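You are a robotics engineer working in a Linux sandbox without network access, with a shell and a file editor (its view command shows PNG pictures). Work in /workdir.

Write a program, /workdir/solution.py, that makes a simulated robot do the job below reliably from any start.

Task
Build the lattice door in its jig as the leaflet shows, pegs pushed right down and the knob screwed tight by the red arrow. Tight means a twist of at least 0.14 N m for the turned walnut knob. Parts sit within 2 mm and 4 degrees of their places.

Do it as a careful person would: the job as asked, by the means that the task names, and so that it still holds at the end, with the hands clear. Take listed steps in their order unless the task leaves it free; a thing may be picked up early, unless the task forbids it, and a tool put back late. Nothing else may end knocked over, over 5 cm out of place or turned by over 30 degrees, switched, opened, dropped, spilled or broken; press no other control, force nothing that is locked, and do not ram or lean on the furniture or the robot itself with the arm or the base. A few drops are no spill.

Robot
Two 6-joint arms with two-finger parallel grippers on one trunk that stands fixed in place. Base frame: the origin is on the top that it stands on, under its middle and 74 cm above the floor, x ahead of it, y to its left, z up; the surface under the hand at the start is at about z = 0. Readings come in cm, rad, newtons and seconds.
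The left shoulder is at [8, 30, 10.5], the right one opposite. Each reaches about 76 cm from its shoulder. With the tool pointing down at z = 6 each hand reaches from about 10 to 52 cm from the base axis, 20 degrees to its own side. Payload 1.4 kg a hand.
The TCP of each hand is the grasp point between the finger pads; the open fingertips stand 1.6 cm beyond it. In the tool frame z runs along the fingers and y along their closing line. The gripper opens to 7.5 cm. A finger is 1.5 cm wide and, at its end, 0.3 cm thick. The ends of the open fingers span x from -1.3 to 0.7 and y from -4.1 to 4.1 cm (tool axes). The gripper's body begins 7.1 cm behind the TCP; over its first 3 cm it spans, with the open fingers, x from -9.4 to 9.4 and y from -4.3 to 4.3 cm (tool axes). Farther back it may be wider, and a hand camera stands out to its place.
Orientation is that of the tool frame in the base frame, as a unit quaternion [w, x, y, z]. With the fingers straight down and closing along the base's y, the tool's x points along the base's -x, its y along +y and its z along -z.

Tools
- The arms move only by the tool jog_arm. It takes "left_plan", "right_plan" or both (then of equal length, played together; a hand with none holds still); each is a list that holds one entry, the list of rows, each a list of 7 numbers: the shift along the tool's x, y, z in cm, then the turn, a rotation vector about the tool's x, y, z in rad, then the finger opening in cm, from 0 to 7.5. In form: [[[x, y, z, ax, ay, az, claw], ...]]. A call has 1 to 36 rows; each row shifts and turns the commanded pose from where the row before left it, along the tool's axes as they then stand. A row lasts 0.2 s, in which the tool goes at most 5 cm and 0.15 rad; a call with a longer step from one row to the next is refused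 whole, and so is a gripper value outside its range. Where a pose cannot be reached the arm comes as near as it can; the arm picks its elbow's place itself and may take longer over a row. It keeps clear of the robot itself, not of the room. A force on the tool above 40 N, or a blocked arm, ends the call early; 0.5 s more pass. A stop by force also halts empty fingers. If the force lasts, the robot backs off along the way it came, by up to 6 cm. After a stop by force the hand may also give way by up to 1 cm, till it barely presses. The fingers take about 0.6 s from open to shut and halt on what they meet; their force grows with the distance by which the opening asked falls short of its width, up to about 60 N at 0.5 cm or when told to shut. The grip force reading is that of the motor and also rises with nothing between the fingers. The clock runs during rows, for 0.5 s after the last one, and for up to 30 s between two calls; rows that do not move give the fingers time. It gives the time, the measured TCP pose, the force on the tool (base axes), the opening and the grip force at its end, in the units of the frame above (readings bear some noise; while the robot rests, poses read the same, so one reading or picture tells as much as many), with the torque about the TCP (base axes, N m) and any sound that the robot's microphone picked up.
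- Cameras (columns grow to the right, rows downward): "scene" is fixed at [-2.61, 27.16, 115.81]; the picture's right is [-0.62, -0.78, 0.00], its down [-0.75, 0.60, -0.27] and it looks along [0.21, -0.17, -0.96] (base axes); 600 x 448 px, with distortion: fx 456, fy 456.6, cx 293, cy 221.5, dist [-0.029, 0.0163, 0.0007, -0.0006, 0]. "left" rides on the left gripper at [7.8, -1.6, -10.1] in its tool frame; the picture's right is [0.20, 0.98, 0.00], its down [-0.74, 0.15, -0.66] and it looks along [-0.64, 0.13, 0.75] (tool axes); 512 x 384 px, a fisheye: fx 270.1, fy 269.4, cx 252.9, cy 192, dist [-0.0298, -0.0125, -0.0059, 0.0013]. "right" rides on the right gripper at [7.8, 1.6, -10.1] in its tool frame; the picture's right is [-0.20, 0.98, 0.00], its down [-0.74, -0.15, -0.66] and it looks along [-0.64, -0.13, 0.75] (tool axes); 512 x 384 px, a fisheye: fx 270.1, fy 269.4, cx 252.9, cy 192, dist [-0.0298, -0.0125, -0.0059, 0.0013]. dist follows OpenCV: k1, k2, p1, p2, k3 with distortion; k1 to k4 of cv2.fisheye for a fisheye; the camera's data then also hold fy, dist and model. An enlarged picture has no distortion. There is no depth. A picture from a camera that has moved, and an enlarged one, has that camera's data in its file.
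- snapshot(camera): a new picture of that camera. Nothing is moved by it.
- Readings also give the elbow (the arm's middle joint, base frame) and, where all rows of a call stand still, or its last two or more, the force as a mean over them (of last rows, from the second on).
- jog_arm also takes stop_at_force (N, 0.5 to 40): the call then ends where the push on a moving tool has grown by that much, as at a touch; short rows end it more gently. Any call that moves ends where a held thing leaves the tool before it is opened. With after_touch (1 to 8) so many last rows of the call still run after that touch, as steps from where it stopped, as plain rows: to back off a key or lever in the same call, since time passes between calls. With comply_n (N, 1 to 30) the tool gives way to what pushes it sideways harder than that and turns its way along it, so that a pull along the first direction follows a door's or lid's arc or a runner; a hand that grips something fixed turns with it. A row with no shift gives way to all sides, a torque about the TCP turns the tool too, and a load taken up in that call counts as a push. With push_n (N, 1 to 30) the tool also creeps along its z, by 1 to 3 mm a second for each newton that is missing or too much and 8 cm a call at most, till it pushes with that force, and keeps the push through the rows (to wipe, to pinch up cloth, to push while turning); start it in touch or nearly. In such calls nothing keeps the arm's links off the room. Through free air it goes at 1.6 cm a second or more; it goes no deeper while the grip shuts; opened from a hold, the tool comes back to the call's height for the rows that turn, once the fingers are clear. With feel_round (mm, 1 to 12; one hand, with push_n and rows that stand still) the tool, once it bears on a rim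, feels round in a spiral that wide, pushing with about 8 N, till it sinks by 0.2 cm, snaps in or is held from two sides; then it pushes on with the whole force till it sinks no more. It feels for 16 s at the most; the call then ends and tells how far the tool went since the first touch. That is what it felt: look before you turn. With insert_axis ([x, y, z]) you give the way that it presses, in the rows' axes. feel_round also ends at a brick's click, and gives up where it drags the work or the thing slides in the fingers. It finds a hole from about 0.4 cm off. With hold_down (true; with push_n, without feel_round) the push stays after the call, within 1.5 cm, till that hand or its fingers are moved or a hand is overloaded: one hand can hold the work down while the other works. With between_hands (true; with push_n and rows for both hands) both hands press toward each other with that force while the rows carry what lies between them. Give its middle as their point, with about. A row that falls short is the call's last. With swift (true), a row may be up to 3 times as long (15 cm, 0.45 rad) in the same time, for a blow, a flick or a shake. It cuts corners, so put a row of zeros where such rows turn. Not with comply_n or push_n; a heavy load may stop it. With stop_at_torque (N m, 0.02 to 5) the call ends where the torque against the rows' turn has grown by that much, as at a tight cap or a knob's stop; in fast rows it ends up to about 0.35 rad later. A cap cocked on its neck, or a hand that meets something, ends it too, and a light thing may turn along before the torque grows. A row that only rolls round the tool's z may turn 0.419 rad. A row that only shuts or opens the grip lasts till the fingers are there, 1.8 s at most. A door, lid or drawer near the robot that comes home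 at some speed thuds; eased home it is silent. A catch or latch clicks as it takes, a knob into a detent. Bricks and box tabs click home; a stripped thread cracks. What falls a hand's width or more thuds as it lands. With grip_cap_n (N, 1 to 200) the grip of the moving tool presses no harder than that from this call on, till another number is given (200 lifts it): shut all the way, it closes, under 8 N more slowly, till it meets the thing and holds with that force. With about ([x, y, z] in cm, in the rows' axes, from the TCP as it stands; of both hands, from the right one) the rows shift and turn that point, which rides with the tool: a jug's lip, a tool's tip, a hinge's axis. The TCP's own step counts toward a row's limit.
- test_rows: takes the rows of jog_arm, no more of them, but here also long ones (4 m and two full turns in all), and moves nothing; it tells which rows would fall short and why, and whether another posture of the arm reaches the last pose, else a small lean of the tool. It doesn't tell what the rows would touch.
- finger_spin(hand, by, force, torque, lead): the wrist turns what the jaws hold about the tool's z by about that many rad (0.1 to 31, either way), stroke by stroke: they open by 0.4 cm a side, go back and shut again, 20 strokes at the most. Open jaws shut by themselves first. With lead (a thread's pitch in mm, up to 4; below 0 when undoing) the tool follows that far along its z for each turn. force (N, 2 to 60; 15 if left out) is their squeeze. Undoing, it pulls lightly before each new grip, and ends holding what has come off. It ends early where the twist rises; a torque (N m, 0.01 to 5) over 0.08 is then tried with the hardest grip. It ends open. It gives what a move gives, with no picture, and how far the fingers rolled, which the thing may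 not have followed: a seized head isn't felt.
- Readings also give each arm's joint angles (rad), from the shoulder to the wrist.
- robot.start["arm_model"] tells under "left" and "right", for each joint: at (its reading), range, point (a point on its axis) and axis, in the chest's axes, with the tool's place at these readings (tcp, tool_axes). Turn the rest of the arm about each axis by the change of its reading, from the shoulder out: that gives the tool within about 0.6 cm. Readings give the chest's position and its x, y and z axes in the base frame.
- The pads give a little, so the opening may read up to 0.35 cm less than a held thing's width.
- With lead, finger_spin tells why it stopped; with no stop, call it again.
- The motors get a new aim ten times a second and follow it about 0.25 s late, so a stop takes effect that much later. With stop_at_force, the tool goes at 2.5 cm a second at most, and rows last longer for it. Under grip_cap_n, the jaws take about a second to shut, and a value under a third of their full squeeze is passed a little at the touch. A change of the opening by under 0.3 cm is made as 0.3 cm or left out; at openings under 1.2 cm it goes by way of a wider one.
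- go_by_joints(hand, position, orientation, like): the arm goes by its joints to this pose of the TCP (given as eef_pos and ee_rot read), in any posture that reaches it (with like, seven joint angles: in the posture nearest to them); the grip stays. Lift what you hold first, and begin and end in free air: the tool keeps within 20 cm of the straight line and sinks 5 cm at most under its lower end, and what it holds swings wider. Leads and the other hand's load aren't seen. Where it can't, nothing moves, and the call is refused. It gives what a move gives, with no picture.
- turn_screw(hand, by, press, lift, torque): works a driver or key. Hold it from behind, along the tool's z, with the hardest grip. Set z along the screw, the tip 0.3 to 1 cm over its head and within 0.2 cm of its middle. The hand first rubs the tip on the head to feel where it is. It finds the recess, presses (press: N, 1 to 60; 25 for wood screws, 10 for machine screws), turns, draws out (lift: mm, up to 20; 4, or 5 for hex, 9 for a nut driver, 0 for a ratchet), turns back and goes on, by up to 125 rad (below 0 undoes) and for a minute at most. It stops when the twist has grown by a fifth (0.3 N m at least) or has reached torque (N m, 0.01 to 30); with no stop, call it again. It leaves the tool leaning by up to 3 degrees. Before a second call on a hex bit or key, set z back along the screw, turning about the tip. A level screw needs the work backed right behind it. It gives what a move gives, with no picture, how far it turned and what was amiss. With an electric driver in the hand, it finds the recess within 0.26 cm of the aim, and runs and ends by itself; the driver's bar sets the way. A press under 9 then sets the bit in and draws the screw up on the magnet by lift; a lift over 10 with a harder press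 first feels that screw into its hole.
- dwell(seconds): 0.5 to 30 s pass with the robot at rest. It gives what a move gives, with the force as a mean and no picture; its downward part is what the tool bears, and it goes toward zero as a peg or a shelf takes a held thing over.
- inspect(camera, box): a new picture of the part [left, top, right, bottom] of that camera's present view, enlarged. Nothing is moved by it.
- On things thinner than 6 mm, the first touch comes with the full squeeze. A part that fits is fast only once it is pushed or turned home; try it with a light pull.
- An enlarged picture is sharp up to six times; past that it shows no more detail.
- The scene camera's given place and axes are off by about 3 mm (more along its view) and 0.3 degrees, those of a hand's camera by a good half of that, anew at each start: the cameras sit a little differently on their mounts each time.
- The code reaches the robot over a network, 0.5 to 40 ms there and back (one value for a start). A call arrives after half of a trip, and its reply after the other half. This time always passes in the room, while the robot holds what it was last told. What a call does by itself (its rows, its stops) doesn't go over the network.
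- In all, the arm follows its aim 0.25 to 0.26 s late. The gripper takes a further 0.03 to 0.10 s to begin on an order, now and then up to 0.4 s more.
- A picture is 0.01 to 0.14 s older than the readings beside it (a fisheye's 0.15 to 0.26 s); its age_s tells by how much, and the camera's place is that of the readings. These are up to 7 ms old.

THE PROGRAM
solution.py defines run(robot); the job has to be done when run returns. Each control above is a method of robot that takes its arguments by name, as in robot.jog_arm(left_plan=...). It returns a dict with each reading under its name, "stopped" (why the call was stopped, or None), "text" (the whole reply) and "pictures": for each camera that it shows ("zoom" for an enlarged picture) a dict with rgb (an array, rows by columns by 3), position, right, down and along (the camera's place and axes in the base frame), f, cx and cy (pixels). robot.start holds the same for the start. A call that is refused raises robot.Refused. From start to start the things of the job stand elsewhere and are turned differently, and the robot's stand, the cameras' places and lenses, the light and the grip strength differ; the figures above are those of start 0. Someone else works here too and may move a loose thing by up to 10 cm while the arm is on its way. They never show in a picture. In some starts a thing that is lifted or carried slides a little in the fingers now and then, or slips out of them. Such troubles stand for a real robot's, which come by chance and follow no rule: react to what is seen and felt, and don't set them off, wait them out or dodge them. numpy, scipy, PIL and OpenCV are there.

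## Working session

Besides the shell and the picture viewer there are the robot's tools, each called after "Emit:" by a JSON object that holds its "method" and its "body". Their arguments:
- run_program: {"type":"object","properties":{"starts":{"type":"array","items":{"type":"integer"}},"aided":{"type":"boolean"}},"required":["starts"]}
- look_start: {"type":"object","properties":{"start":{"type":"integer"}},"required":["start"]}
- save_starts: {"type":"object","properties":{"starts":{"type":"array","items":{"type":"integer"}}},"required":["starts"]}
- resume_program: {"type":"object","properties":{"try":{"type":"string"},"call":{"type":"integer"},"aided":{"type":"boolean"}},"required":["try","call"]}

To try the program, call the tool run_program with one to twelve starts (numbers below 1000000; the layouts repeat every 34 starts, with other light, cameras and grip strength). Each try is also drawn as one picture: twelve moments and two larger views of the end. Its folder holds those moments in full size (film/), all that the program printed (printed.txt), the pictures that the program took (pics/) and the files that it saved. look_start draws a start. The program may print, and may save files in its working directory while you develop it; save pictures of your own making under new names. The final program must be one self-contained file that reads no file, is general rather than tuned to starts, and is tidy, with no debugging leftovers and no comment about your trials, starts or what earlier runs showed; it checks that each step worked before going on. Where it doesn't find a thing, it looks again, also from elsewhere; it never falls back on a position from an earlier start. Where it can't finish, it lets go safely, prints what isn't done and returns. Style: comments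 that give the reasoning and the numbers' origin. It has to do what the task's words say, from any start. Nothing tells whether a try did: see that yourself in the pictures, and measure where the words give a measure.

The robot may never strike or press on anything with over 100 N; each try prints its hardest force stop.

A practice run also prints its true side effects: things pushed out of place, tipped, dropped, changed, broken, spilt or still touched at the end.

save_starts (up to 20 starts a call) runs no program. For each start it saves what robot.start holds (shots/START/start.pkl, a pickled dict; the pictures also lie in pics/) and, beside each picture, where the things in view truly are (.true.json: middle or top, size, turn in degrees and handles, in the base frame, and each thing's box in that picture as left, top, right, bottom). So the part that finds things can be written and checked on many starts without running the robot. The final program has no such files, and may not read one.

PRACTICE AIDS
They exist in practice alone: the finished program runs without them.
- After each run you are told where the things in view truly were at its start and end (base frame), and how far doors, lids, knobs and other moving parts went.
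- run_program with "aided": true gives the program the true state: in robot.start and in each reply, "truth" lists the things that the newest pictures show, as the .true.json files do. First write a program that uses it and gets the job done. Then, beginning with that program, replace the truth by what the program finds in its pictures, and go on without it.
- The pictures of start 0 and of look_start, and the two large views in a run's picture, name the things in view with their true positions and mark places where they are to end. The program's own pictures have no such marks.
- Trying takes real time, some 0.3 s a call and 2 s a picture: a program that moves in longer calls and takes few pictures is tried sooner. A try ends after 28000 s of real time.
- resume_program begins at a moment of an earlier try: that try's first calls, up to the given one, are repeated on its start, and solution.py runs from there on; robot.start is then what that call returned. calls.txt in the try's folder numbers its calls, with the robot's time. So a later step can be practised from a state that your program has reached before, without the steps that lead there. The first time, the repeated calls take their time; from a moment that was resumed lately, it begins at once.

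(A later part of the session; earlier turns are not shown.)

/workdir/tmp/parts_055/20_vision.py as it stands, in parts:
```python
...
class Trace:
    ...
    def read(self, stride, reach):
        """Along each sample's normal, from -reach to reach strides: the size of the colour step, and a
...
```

View /workdir/tmp/m.png

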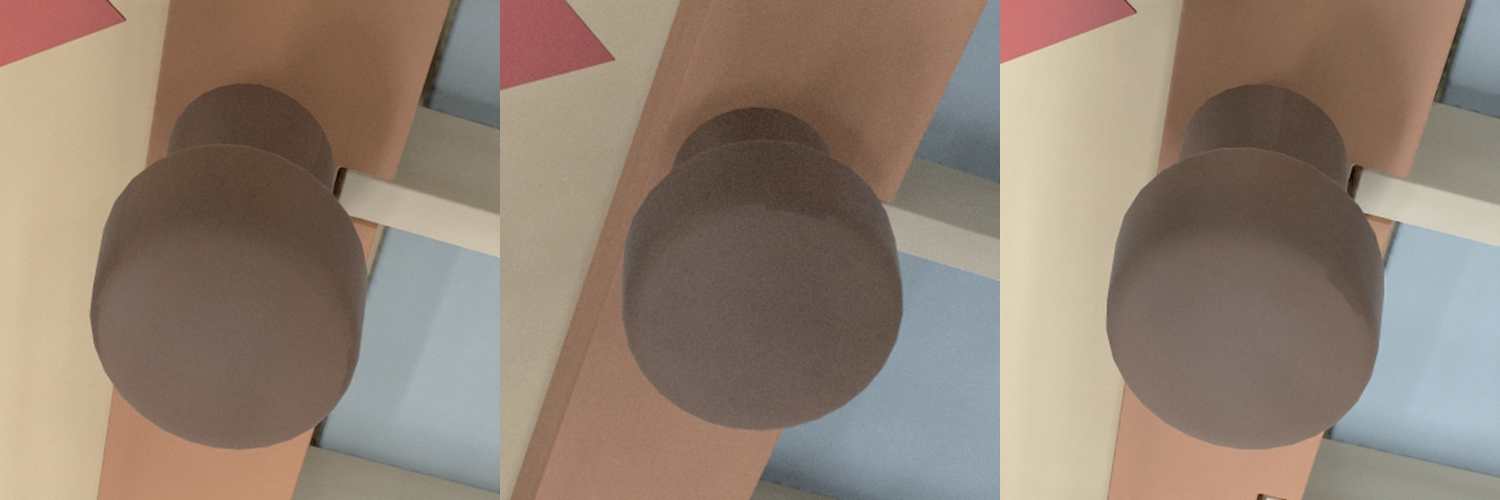

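```bash
cd /workdir; grep -il "knob" runs/0[0-3]*/printed.txt runs/0[0-4]*/log.txt 2>/dev/null | head -20; grep -h -i "turned walnut\|walnut knob" runs/*/printed.txt runs/*/log.txt 2>/dev/null | cut -c1-260 | head; python3 - <<'EOF'
import pickle,glob
for f in glob.glob('/workdir/runs/*/*.pkl'):
    b=open(f,'rb').read() if __import__('os').path.getsize(f)<3e7 else b''
    if b'turned walnut knob' in b: print(f)
EOF
sed -n 1,40p runs/055_start92/calls.txt | tr '\n' ';'
```

```text
runs/034_start13/printed.txt
runs/034_start2/printed.txt
runs/034_start22/printed.txt
runs/034_start29/printed.txt
runs/034_start3/printed.txt
runs/034_start5/printed.txt
runs/034_start8/printed.txt
runs/037_start14/printed.txt
runs/037_start22/printed.txt
runs/037_start30/printed.txt
runs/039_start32/printed.txt
runs/013_start3/log.txt
runs/016_start0/log.txt
runs/016_start1/log.txt
runs/018_start0/log.txt
runs/018_start15/log.txt
runs/018_start22/log.txt
runs/018_start3/log.txt
runs/018_start8/log.txt
runs/019_start0/log.txt
1 0.1 s test_rows;2 2.4 s jog_arm;3 2.4 s test_rows;4 4.9 s jog_arm;5 5.0 s inspect;6 6.3 s test_rows;7 11.6 s jog_arm;8 11.6 s inspect;9 12.8 s inspect;10 12.8 s inspect;11 13.1 s test_rows;12 20.8 s jog_arm;13 22.5 s jog_arm;14 22.5 s inspect;15 22.6 s test_rows;16 26.3 s jog_arm;17 26.3 s inspect;18 26.4 s test_rows;19 30.1 s jog_arm;20 30.1 s inspect;21 30.2 s test_rows;22 35.3 s jog_arm;23 35.3 s inspect;24 35.4 s test_rows;25 41.1 s jog_arm;26 41.1 s inspect;27 41.2 s test_rows;28 43.7 s jog_arm;29 43.8 s test_rows;30 47.3 s jog_arm;31 47.3 s inspect;32 48.4 s inspect;33 48.4 s inspect;34 48.6 s test_rows;35 56.3 s jog_arm;36 56.3 s inspect;37 56.4 s test_rows;38 60.5 s jog_arm;39 60.5 s inspect;40 60.6 s test_rows;
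```

```bash
cd /workdir; cat > solution.py <<'EOF'
def run(robot):
    seen = set()
    for x in range(0, 520, 70):
        for y in range(60, 340, 70):
            reply = robot.inspect(camera="scene", box=[x, y, x + 80, y + 80])
            for thing in reply.get("truth", []):
                if "knob" in thing["name"]:
                    seen.add(str({k: v for k, v in thing.items() if k != "box"}))
            if seen:
                print(seen)
                return
    print("knob not listed")
EOF
```

```text
(no output)
```

Emit:
{"method": "resume_program", "body": {"try": "055_start92", "call": 4, "aided": true}}

```text
start 92: the program ran to its end; ended at 5 s after 32 calls; force stops 0; side effects: none; picture: runs/056_start92/film.png
truly, at the start (base frame, cm): studded cherry stile middle [33.8, 41.8, 1.2], turned -6.0 degrees; cherry door rail middle [32.5, 53.3, 0.8], turned -180.0 degrees; plain cherry stile middle [39.1, 48.0, 0.8], turned 2.0 degrees; cherry door rail middle [45.2, 66.1, 0.8], turned 58.0 degrees; long lattice bar middle [33.5, 2.5, 1.5], turned 0.0 degrees; long lattice bar middle [48.1, 11.3, 0.6], turned -86.0 degrees; short lattice bar middle [32.7, 5.2, 0.6], turned -6.0 degrees; short lattice bar middle [49.9, -17.3, 1.1], turned -5.0 degrees; short lattice bar middle [34.9, -32.0, 0.6], turned -161.0 degrees; pointed walnut brace middle [19.7, -22.0, 1.1], turned 176.0 degrees; walnut peg middle [33.1, -26.5, 1.4], turned -82.0 degrees; pointed walnut brace middle [51.8, 8.3, 0.6], turned -87.0 degrees; walnut peg middle [35.8, -21.5, 2.3], turned -90.0 degrees; pointed walnut brace middle [16.1, 9.1, 0.6], turned 60.0 degrees; walnut peg middle [39.1, -21.5, 2.3], turned -90.0 degrees; pointed walnut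 brace middle [14.1, -10.9, 0.6], turned -36.0 degrees
truly, at the end (base frame, cm): studded cherry stile middle [33.8, 41.8, 1.2], turned -6.0 degrees; cherry door rail middle [32.5, 53.3, 0.8], turned -180.0 degrees; plain cherry stile middle [39.1, 48.0, 0.8], turned 2.0 degrees; cherry door rail middle [45.2, 66.1, 0.8], turned 58.0 degrees; long lattice bar middle [33.5, 2.5, 1.5], turned 0.0 degrees; long lattice bar middle [48.1, 11.3, 0.6], turned -86.0 degrees; short lattice bar middle [32.7, 5.2, 0.6], turned -6.0 degrees; short lattice bar middle [49.9, -17.3, 1.1], turned -5.0 degrees; short lattice bar middle [34.9, -32.0, 0.6], turned -161.0 degrees; pointed walnut brace middle [19.7, -22.0, 1.1], turned 176.0 degrees; walnut peg middle [33.1, -26.5, 1.4], turned -82.0 degrees; pointed walnut brace middle [51.8, 8.3, 0.6], turned -87.0 degrees; pointed walnut brace middle [16.1, 9.1, 0.6], turned 60.0 degrees; pointed walnut brace middle [14.1, -10.9, 0.6], turned -36.0 degrees; walnut peg middle [43.6, -11.7, 2.3], turned -86.0 degrees; turned walnut knob middle [8.8, -5.1, 1.4], turned -153.0 degrees
knob not listed
```

```bash
cd /workdir; cp tmp/final_055.py solution.py; cmp solution.py runs/055_start92/solution.py && echo "final program restored"
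```

```text
final program restored
```

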